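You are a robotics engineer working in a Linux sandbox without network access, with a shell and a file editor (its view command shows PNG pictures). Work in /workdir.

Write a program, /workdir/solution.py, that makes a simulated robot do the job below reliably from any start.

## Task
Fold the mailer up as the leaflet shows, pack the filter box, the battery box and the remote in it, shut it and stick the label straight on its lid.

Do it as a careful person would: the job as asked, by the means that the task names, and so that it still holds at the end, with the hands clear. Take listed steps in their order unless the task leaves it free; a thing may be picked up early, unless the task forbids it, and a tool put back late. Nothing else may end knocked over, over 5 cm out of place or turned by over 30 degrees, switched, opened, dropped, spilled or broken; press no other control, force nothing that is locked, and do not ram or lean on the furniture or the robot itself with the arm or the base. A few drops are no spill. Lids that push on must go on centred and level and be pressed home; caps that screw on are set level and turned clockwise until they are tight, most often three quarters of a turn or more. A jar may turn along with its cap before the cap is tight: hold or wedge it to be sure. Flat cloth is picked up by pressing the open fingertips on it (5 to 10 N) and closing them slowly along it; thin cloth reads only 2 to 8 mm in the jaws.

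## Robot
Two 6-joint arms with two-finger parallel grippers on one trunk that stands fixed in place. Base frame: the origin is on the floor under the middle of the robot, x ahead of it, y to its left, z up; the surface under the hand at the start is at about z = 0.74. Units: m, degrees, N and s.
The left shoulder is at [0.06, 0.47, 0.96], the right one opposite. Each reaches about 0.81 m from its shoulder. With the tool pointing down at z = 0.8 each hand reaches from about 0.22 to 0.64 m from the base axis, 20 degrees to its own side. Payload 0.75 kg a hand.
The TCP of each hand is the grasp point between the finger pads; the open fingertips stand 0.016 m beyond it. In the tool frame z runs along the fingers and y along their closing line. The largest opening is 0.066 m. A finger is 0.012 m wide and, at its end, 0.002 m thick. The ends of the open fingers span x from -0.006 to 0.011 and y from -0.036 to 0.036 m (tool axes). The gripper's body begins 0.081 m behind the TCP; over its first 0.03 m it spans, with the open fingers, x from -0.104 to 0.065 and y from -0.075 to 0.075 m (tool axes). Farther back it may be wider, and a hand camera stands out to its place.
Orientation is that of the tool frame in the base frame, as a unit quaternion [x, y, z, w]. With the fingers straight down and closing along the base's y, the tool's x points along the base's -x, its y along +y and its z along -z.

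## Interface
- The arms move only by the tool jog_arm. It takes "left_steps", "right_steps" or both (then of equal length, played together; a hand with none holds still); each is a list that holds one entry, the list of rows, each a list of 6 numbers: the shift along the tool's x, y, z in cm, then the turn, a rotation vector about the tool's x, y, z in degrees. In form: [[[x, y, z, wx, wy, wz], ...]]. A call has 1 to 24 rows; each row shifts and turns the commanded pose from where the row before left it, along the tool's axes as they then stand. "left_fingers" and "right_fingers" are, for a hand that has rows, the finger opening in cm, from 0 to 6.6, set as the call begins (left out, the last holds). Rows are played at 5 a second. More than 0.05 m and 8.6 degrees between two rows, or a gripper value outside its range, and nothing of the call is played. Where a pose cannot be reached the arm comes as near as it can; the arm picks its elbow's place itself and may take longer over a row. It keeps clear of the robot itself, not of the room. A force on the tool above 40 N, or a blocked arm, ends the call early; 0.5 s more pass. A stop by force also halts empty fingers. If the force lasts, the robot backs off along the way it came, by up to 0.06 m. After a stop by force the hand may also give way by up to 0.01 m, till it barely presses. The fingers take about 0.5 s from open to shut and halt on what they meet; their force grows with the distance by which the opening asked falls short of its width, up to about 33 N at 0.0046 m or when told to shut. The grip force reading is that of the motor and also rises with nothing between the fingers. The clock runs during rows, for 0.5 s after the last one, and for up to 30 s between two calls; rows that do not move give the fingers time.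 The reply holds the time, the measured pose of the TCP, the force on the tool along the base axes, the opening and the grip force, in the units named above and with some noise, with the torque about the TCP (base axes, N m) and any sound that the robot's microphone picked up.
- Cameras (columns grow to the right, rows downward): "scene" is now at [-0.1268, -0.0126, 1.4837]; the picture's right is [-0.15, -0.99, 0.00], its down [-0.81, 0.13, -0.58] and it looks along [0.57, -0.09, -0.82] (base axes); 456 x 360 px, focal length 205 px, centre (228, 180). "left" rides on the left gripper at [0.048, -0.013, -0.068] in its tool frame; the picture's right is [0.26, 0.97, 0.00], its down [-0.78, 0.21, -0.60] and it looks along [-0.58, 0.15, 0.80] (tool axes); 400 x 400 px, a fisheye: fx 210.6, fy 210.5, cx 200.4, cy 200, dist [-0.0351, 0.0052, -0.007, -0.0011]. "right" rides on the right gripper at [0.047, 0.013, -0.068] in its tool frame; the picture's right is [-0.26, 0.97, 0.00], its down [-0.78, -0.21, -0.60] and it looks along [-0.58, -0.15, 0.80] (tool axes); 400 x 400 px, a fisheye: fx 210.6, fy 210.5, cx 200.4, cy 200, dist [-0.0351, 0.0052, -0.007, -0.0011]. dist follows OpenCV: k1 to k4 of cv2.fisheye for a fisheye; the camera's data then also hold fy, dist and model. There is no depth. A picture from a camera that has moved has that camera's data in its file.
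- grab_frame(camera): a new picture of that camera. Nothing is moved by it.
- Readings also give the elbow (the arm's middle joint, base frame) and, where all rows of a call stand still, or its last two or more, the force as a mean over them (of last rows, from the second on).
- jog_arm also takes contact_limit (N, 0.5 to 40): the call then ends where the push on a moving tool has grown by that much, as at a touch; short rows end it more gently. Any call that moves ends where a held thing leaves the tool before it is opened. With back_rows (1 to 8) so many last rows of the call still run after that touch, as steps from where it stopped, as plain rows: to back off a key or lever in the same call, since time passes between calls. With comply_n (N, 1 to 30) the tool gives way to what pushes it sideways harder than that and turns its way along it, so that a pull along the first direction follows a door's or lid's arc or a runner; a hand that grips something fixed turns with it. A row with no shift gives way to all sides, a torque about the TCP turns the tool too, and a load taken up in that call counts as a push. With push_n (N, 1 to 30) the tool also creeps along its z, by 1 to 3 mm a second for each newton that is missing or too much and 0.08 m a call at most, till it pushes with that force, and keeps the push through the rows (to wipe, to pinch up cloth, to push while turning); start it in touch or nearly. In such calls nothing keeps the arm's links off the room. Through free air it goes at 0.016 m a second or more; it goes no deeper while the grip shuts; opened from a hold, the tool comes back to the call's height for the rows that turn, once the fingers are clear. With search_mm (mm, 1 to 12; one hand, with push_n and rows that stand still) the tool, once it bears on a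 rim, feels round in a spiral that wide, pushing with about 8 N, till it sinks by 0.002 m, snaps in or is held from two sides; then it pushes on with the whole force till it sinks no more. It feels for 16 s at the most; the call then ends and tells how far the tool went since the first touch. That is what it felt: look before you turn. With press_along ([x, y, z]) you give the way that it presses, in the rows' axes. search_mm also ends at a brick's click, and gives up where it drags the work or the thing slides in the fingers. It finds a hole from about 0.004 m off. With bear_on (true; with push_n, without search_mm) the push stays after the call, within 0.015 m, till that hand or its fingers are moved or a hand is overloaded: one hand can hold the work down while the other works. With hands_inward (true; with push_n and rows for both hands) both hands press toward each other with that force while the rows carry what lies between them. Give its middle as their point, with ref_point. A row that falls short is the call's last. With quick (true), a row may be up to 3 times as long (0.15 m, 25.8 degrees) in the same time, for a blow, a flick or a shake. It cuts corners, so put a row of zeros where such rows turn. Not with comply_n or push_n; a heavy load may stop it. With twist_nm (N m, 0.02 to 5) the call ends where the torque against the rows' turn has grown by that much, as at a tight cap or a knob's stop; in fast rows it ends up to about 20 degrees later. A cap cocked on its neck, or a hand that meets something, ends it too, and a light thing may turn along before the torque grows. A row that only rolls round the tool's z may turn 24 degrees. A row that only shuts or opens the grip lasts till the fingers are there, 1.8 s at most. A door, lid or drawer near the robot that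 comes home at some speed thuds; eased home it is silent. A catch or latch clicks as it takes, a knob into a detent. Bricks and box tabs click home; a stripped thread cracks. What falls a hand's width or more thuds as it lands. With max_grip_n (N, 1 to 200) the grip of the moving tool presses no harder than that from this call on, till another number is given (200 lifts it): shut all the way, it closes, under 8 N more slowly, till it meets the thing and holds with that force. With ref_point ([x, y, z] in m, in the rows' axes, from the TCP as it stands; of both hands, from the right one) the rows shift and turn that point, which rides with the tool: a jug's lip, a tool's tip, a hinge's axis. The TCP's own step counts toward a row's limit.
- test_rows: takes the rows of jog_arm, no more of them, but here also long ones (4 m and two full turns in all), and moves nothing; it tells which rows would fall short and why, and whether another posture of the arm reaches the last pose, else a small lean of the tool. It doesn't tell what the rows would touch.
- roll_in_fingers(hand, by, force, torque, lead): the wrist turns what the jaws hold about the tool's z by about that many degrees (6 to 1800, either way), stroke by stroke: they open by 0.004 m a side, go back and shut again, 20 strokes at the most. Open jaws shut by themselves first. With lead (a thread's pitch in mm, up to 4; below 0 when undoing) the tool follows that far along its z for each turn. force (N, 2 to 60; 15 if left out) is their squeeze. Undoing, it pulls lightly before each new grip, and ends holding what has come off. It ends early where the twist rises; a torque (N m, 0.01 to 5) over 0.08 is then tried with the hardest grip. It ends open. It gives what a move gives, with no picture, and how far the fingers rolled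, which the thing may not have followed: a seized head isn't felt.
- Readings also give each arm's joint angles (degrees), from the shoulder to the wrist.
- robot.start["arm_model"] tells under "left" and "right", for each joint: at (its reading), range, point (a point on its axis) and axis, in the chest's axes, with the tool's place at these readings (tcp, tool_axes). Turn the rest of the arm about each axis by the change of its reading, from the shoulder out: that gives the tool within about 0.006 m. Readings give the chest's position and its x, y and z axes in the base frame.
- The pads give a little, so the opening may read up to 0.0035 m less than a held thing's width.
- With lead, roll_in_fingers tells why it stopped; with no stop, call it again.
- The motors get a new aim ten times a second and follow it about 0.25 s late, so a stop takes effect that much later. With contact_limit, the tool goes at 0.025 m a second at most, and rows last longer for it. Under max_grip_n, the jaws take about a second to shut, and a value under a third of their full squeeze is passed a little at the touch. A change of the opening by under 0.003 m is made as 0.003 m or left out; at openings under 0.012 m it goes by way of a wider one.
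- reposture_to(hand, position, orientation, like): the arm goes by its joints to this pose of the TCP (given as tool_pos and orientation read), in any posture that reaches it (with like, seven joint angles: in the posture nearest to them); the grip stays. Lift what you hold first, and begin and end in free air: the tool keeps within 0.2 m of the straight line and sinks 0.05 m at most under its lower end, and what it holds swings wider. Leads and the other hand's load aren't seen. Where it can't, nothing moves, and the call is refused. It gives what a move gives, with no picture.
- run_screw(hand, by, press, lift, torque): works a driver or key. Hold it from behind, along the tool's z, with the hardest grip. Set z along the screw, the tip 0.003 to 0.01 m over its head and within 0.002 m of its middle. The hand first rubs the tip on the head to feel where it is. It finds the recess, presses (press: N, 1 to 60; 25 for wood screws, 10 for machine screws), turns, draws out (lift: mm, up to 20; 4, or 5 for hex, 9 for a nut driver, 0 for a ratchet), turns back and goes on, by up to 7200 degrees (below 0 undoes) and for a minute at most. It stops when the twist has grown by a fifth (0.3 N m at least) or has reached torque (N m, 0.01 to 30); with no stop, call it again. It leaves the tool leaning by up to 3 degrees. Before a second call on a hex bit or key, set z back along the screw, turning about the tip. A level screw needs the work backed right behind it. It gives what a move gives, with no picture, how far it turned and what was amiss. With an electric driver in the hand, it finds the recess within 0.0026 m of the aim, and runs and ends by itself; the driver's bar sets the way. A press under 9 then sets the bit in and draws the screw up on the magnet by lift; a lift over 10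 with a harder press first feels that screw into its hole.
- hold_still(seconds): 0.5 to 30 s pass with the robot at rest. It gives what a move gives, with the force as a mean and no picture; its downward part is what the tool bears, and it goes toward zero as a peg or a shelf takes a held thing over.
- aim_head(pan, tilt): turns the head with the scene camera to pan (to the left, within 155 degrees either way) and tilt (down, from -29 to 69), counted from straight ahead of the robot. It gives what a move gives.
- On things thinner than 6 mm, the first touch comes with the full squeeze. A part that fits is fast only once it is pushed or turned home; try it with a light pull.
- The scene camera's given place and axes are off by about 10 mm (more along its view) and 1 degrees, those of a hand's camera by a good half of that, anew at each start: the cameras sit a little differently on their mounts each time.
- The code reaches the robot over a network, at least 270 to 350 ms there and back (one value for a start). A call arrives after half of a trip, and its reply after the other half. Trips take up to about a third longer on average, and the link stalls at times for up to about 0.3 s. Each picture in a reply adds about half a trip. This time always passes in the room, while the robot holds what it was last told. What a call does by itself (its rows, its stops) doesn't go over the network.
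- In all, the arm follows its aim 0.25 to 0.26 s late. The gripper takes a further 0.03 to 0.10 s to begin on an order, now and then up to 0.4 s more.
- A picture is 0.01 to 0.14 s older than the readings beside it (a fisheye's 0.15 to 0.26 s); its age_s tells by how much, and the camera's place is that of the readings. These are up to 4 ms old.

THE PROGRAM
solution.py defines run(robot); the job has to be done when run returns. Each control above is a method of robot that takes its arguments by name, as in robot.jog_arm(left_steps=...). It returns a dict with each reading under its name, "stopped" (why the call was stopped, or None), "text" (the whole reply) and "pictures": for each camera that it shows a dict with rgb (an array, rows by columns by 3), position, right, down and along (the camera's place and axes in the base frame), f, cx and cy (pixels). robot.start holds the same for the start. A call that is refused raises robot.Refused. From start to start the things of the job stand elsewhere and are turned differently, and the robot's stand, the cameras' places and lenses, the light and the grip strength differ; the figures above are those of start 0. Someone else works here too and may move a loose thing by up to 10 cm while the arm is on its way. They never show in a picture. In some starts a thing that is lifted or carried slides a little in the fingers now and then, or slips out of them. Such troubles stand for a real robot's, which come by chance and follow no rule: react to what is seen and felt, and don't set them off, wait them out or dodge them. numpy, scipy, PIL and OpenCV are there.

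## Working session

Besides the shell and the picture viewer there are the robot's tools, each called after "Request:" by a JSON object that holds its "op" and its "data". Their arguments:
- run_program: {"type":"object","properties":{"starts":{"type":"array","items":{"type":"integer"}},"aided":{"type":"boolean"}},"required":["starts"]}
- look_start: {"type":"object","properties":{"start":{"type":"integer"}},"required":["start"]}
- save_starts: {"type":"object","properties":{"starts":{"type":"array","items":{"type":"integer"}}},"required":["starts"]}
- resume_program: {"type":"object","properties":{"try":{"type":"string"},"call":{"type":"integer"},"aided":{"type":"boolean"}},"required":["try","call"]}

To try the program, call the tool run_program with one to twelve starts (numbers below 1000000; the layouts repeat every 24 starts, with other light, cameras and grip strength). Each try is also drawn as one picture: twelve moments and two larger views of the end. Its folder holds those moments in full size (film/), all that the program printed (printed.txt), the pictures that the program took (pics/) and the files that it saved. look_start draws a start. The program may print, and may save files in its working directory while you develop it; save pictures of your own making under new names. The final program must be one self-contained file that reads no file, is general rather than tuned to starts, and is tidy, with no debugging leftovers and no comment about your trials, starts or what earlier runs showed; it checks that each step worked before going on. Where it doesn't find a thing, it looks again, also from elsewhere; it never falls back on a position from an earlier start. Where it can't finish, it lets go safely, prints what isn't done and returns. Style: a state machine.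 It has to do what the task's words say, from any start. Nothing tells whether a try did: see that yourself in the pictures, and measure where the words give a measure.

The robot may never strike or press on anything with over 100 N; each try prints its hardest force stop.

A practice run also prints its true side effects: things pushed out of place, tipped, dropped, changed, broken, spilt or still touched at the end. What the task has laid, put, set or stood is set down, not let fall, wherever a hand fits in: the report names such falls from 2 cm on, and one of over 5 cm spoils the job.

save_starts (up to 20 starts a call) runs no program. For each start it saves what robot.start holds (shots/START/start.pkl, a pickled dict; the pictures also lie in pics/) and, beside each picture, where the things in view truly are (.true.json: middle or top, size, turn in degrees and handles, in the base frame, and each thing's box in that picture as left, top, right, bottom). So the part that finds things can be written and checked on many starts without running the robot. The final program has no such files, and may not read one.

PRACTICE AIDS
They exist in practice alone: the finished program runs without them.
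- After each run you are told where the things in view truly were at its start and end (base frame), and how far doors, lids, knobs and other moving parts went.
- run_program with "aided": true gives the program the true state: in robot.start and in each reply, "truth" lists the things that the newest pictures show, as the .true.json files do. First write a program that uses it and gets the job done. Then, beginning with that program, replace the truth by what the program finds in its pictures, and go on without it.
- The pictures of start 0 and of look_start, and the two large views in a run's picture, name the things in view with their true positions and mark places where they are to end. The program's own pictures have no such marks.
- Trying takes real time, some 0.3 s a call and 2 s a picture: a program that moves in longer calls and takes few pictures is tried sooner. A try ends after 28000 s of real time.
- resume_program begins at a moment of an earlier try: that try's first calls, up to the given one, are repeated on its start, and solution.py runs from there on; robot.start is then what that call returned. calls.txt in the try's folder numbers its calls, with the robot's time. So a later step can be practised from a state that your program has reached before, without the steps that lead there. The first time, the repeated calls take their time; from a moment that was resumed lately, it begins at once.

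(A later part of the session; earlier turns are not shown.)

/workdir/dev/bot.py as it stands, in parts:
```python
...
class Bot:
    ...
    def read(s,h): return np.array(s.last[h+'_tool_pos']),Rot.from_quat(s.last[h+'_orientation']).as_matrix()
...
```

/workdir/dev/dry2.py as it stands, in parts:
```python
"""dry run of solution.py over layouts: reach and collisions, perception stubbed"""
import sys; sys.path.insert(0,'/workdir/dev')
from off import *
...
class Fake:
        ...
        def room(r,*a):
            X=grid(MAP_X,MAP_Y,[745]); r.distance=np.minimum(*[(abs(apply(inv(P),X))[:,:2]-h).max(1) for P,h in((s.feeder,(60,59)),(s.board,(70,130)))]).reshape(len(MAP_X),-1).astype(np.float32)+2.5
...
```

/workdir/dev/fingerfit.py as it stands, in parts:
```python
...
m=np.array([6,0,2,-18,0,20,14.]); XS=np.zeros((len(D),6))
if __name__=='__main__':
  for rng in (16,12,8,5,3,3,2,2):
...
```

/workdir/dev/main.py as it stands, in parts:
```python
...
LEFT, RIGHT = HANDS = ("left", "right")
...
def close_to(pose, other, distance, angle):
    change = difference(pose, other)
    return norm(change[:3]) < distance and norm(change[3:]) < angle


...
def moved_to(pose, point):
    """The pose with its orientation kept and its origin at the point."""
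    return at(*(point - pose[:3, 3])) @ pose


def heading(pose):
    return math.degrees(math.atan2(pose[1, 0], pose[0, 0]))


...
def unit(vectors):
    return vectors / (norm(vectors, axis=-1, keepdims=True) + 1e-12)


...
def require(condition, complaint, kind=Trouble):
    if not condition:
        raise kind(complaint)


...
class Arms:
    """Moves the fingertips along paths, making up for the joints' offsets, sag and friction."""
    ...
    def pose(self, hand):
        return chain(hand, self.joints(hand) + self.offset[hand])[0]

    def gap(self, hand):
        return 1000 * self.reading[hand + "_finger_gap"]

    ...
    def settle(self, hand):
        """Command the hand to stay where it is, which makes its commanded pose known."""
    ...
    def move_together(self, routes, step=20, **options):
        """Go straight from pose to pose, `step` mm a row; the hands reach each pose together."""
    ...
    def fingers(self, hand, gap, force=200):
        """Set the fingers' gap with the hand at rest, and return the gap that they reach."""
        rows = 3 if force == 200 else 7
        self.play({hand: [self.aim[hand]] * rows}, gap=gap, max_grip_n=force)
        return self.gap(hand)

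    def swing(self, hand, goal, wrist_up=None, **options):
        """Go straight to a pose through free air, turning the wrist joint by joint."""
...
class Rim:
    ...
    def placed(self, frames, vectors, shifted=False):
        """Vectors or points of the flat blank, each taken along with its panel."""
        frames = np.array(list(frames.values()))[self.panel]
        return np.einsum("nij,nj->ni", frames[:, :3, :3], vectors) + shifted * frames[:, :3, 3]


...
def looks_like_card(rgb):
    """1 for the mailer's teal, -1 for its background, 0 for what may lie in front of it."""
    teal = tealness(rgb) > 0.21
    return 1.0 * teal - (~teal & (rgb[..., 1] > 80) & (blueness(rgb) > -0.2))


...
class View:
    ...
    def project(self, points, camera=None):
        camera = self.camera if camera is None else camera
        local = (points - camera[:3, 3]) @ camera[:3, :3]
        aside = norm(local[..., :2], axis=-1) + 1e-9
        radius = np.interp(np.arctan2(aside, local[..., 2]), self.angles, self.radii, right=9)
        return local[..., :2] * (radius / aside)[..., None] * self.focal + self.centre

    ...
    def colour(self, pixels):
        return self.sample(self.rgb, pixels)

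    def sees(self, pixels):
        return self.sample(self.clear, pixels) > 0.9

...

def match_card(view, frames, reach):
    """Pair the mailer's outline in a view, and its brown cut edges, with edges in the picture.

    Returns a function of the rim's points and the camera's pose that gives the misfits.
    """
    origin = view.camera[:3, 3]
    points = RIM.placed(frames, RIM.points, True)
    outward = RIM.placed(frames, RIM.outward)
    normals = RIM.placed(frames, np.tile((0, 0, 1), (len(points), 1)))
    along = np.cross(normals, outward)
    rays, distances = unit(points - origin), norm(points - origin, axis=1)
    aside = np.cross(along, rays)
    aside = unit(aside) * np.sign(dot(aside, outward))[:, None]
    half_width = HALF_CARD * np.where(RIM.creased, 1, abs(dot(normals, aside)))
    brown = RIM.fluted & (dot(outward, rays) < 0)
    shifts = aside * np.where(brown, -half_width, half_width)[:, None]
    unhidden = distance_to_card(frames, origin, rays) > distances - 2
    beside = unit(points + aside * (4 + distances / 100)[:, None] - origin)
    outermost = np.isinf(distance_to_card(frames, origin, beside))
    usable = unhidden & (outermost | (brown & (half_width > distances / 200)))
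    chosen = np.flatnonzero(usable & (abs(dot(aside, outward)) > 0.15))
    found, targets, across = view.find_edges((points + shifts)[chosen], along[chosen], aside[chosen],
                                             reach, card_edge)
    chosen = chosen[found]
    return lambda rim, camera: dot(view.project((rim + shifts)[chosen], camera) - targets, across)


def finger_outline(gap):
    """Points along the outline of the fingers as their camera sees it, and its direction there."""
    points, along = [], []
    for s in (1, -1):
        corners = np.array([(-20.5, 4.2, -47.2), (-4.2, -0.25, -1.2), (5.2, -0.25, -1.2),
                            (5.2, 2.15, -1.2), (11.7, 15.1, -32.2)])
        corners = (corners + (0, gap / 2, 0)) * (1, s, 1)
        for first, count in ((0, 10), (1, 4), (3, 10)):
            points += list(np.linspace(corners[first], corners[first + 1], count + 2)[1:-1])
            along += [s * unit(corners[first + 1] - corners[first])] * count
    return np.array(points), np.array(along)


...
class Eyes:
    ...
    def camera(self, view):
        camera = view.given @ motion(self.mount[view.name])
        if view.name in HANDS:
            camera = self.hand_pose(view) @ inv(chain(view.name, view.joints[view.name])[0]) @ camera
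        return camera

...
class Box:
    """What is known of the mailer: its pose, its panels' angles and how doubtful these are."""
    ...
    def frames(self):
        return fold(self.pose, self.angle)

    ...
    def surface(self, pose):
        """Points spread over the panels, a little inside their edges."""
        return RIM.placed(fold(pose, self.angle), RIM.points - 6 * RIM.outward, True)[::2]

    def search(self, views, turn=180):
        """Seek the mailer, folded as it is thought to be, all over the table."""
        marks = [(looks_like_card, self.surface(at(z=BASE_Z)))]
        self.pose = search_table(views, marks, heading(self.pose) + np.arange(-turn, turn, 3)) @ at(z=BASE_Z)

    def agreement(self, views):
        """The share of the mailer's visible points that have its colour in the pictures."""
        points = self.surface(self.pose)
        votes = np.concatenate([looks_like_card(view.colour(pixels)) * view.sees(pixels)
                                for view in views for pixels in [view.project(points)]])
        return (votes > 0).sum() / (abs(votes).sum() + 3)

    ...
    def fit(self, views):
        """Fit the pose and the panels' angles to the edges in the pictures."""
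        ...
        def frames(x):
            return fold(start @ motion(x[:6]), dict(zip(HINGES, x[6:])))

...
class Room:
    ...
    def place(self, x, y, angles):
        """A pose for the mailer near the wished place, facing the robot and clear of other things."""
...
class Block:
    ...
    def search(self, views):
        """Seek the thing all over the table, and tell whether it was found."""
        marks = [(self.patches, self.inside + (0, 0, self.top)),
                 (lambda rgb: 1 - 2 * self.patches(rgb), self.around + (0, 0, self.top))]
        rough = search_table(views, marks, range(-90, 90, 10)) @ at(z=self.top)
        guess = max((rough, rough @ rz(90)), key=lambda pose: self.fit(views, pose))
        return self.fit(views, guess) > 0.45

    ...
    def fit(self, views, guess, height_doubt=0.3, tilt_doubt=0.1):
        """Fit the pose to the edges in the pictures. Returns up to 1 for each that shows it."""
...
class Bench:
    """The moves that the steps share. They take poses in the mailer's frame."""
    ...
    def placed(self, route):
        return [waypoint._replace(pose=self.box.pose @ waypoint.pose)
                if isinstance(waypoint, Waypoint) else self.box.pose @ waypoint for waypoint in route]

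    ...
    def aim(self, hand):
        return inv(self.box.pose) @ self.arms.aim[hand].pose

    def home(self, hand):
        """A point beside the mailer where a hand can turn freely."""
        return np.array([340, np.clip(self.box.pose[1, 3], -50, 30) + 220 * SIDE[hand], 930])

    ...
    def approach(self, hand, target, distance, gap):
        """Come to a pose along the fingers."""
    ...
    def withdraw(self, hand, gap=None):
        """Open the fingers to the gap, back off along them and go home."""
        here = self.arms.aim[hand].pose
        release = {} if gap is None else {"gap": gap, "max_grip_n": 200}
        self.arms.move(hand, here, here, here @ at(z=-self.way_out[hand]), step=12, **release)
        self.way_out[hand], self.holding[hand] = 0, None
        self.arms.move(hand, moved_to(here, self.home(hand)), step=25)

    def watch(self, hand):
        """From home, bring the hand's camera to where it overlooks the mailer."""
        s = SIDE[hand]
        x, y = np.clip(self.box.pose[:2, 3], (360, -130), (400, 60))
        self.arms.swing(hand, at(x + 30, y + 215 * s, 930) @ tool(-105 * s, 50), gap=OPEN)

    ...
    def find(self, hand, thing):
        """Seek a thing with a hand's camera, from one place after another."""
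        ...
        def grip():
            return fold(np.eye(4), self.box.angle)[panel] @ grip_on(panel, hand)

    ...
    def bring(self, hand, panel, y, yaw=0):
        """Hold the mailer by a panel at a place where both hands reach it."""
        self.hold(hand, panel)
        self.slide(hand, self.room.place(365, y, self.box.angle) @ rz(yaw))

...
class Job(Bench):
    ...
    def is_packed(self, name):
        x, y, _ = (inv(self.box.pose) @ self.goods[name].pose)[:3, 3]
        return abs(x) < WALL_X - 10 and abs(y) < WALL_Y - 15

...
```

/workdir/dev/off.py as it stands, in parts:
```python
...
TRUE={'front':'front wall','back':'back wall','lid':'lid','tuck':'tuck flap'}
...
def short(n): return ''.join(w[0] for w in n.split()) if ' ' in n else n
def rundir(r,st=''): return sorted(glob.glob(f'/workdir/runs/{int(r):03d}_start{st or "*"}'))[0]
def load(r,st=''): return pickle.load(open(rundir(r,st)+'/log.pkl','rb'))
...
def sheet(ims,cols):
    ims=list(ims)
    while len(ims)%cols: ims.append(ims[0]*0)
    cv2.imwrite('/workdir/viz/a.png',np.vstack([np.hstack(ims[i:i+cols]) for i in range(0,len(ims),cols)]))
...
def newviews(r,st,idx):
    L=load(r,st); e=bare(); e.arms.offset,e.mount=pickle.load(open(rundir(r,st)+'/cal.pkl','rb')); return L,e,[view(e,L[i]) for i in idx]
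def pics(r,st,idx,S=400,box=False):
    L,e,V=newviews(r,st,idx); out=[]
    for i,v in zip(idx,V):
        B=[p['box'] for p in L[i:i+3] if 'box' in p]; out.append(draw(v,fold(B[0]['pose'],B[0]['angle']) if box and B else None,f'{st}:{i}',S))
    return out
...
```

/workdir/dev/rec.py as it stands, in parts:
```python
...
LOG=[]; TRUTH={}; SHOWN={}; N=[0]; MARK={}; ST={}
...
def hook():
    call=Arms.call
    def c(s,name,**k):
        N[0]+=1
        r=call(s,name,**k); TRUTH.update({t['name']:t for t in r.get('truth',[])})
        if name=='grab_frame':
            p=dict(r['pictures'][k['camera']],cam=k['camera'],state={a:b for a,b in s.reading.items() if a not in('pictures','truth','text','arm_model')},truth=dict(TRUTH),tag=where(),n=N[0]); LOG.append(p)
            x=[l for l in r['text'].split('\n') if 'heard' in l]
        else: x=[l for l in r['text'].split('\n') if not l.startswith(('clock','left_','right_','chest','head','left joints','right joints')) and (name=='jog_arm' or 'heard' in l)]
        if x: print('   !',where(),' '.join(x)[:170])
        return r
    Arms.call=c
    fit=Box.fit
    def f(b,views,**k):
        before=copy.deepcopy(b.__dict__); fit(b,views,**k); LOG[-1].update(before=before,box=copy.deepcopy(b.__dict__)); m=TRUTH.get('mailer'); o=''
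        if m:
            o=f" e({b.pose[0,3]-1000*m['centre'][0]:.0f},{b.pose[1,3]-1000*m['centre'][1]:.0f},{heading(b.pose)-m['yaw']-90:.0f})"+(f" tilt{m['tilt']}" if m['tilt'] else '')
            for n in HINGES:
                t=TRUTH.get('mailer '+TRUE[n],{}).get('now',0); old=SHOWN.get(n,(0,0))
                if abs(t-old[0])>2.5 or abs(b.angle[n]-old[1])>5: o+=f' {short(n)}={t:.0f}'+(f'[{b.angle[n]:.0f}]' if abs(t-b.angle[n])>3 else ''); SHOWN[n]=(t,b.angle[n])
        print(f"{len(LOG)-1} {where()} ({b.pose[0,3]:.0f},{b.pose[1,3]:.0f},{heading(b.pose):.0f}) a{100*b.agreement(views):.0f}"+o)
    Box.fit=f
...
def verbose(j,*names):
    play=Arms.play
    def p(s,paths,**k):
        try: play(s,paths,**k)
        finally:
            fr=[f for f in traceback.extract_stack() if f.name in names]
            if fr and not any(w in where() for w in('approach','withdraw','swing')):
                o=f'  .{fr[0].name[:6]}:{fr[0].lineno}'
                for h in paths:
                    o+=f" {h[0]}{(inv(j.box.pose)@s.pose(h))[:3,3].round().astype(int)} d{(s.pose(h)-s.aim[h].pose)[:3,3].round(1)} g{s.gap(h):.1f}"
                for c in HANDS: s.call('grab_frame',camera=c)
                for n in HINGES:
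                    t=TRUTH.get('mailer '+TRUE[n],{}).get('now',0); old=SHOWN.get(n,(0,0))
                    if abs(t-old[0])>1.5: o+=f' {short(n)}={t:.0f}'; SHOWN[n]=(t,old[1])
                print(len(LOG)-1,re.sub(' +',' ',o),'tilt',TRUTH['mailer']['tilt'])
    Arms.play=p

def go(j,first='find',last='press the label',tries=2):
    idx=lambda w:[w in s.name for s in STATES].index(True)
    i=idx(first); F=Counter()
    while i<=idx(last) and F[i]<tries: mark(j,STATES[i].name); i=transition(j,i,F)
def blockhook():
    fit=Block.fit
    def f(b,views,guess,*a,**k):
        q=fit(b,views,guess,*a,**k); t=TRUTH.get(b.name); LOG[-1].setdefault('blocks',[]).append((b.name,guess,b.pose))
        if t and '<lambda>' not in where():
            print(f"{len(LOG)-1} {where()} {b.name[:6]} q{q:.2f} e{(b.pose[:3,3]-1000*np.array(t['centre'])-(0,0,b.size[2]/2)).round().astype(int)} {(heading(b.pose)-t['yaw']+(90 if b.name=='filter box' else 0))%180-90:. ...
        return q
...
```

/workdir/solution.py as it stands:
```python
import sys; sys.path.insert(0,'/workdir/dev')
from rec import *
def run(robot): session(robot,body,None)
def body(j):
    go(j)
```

```bash
cd /workdir
dev/ed <<'E'
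sub('''                for hand in paths:
                    self.settle(hand)
                slipped = re.search(r"stopped in row (\\d+).*left the tool", reply["text"])
                require(slipped, f"an arm was stopped: {reply['stopped'] or 'out of reach'}")
''','''                resting = {hand: [self.aim[hand]] for hand in HANDS if hand not in paths}
                for hand in HANDS:
                    self.settle(hand)
                slipped = re.search(r"stopped in row (\\d+).*left the tool", reply["text"])
                require(slipped, f"an arm was stopped: {reply['stopped'] or 'out of reach'}")
                if resting:
                    self.move_together(resting)
''')
sub('''        if self.holding[hand]:
            self.withdraw(hand, 30)
        self.approach(hand, grip()''','''        self.let_go()
        self.approach(hand, grip()''')
sub('''    def stand_back(self):''','''    def let_go(self):
        for hand in filter(self.holding.get, HANDS):
            self.withdraw(hand, 30)

    def stand_back(self):''')
sub('''        if not close_to(self.box.pose, self.room.place(365, 20, self.box.angle), 25, 10):
            self.bring(LEFT, "front", 20)
        self.stand_back()
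        self.find(LEFT, thing)
        if self.is_packed(name):
            return
''','''        self.stand_back()
        self.find(LEFT, thing)
        if self.is_packed(name):
            return
        if 0 < thing.pose[1, 3] - self.box.pose[1, 3] < 245:
            self.bring(RIGHT, "lid", thing.pose[1, 3] - 260)
''')
sub('''        above = at(-12, 0, 80) @ place
''','''        above = at(-12, 0, 80) @ place
        if self.holding[RIGHT] or not close_to(self.box.pose, self.room.place(365, 30, self.box.angle), 25, 10):
            self.arms.swing(LEFT, moved_to(self.arms.aim[LEFT].pose, self.home(LEFT) + (0, 90, 0)))
            self.bring(RIGHT, "lid", 30)
            self.let_go()
            self.watch(RIGHT)
''')
sub('''        points = self.surface(self.pose)
        votes = np.concatenate([looks_like_card(view.colour(pixels)) * view.sees(pixels)
                                for view in views for pixels in [view.project(points)]])
''','''        points = self.surface(self.pose)
        normals = RIM.placed(self.frames(), RIM.normals)[::2]
        votes = np.concatenate([looks_like_card(view.colour(pixels)) * view.sees(pixels)
                                * (abs(dot(normals, unit(points - view.camera[:3, 3]))) > 0.25)
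                                for view in views for pixels in [view.project(points)]])
''')
sub('''    normals = RIM.placed(frames, np.tile((0, 0, 1), (len(points), 1)))
''','''    normals = RIM.placed(frames, RIM.normals)
''')
sub('''        beyond = self.points + 0.5 * self.outward
''','''        self.normals = np.tile((0, 0, 1), (len(self.points), 1))
        beyond = self.points + 0.5 * self.outward
''')
E
dev/build; dev/py <<'E'
for st in (0,5,8,18):
    L,e,_=newviews(65,st,[]); o=[]
    for i,p in enumerate(L):
        if 'box' in p and i>30:
            b=Box(); b.__dict__=p['box']; V=[view(e,q) for q in L[i-2:i+1]]; a=b.agreement(V)
            if a<.92: o.append(f"{i}:{100*a:.0f}")
    print(st,*o)
sheet(pics(65,0,[102,103,104],400,True)+pics(65,8,[151,152,153],400,True),3)
E
```

```text
0
5
8 140:88
18
```

View /workdir/viz/a.png

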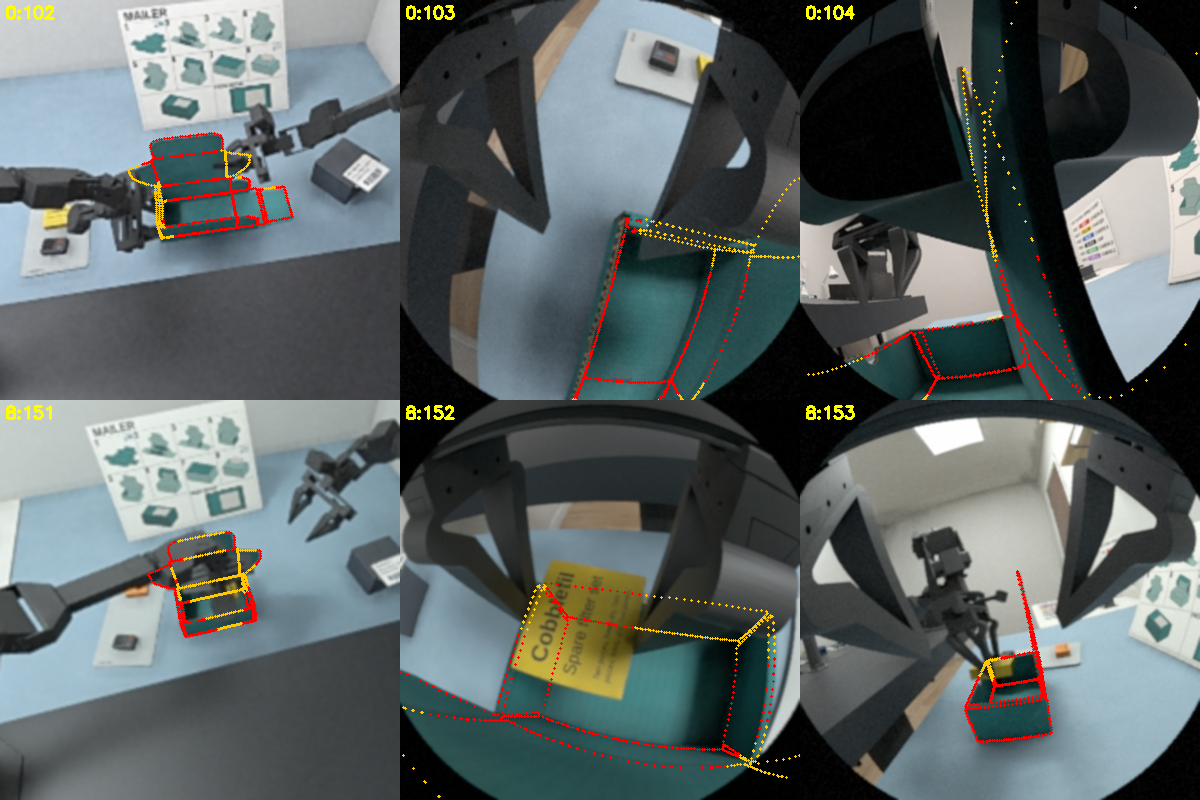

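```bash
cd /workdir && python - <<'E'
s=open('dev/rec.py').read()
s=s.replace("""if not l.startswith(('clock','left_','right_','chest','head','left joints','right joints'))""","""if not l.startswith(('clock','left_','right_','chest','head','left joints','right joints','stops so far'))""")
s=s.replace("""                for h in paths:
                    o+=""","""                for h in (HANDS if fr[0].name in('shut_lid','lay_label') else paths):
                    o+=""")
s=s.replace("""                print(len(LOG)-1,re.sub(' +',' ',o),'tilt',TRUTH['mailer']['tilt'])""","""                m=TRUTH['mailer']; o+=f" box({j.box.pose[0,3]-1000*m['centre'][0]:.0f},{j.box.pose[1,3]-1000*m['centre'][1]:.0f},{heading(j.box.pose)-m['yaw']-90:.0f},t{m['tilt']})"
                if 'label' in fr[0].name: m=TRUTH['label']; o+=f" label{(1000*np.array(m['centre'])).round().astype(int)} {m['yaw']} t{m['tilt']}"
                print(len(LOG)-1,re.sub(' +',' ',o))""")
s=s.replace("""    Arms.play=p
""","""    Arms.play=p
    trace=Bench.trace
    def t(s,hand,*route,**k):
        if traceback.extract_stack()[-2].name=='shut_lid' and 'shut_lid' in names and len(route)>6:
            for i in range(0,len(route),3): trace(s,hand,*route[i:i+3],**k)
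        else: trace(s,hand,*route,**k)
    Bench.trace=t
""")
s=s.replace("""    Arms.call=c
""","""    Arms.call=c
    wait=Arms.wait; fingers=Arms.fingers
    def w(s,t): wait(s,t); print(f'   gaps {s.gap(LEFT):.1f} {s.gap(RIGHT):.1f} d',*[(s.pose(h)-s.aim[h].pose)[:3,3].round().astype(int) for h in HANDS])
    def g(s,hand,gap,force=200): r=fingers(s,hand,gap,force); print(f'   {hand} gap {r:.1f}'); return r
    Arms.wait=w; Arms.fingers=g
""")
open('dev/rec.py','w').write(s)
E
cat > dev/fittest.py <<'E'
"""refit all looks of a run with the current code; pose errors about the start's median"""
import sys; sys.path.insert(0,'/workdir/dev')
from off import *
def test(run,starts,tag=''):
    allE=[]; A=[]
    for st in starts:
        L,e,_=newviews(run,st,[]); E=[]; I=[]
        for i,p in enumerate(L):
            if 'box' in p and i>33 and not p['truth']['mailer']['tilt'] and close_to(p['before']['pose'],p['box']['pose'],25,10):
                b=Box(); b.__dict__=copy.deepcopy(p['before']); b.fit([view(e,q) for q in L[i-2:i+1]]); m=p['truth']['mailer']
                E.append([*(b.pose[:2,3]-1000*np.array(m['centre'][:2])),heading(b.pose)-m['yaw']-90]); I.append(i)
                A.append([b.angle[n]-p['truth'].get('mailer '+TRUE[n],{}).get('now',0) for n in('front','back','lid','tuck')])
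        E=np.array(E); E-=np.median(E,0); ok=norm(E,axis=1)<25; allE+=list(E[ok])
        print(tag,st,[(i,x.round().astype(int).tolist()) for i,x in zip(I,E) if 4<norm(x)<25],flush=True)
    print(tag,'rms',np.sqrt(np.mean(np.square(allE),0)),'angles',np.mean(np.abs(A),0),flush=True)
if __name__=='__main__':
    orig=main.match_card; src=open('/workdir/dev/main.py').read(); f=src[src.index('def match_card'):src.index('def finger_outline')]
    test(65,(0,5,8,18),'base')
    for k in (120,250):
        exec(f.replace("- targets, across)",f"- targets, across)*np.minimum(distances[chosen]/{k},1)"),main.__dict__); test(65,(0,5,8,18),f'w{k}')
    exec(f.replace("usable = unhidden &","usable = (distances>60) & unhidden &"),main.__dict__); test(65,(0,5,8,18),'far60')
E
sed -i 's/start{st or "\*"}/start{"*" if st=="" else st}/' dev/off.py
dev/mr <<'E'
verbose(j,'shut_lid','peel_label','lay_label')
go(j)
E
python dev/dry2.py '[8,13,0]' | tail -30; (OMP_NUM_THREADS=1 nohup python dev/fittest.py > viz/fittest.txt 2>&1 &)
```

```text
fold_front_wall:1348/press:1164 l-table -1 rail @8 [8, 13, 0]
fold_front_wall:1357/withdraw:1121 l-table 2 rail @8 [8, 13]
fold_back_wall:1378 l-turned -5 [  22.   12.  116. -117.  -65.  168.] @8 [8, 13]
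fold_back_wall:1379 l-turned -4 [  22.   18.  111. -120.  -67.  168.] @13 [8, 13]
fold_back_wall:1381 l-turned -8 [  37.   52.   78. -106.  -51.  168.] @8 [8, 13]
fold_back_wall:1382/pinch:1159/fingers:386 l-turned -8 [  37.   52.   78. -106.  -51.  168.] @8 [8, 13]
fold_back_wall:1383 l-turned -7 [  38.   52.   79. -107.  -48.  168.] @8 [8, 13]
raise_side:1427 l-sing 0  @8 [8]
raise_side:1430/withdraw:1121 l-sing 0  @8 [8]
roll_side:1449 hands 6 r.rail/cam @8 [8, 13]
roll_side:1456 hands 6 r.rail/cam @8 [8, 13]
peel_label:1617 r-feeder -3 f+ @8 [8, 13, 0]
peel_label:1618 r-feeder 4 f+ @13 [8, 13]
pick_up:1512 l-plate 4 brk @13 [13]
pick_up:1513/fingers:386 l-plate 0 brk @13 [13]
fold_tuck:1561/sweep:1221/approach:1112 r-elbow -1  @13 [13, 0]
fold_tuck:1561/sweep:1221/approach:1115 r-elbow -2  @13 [13, 0]
```

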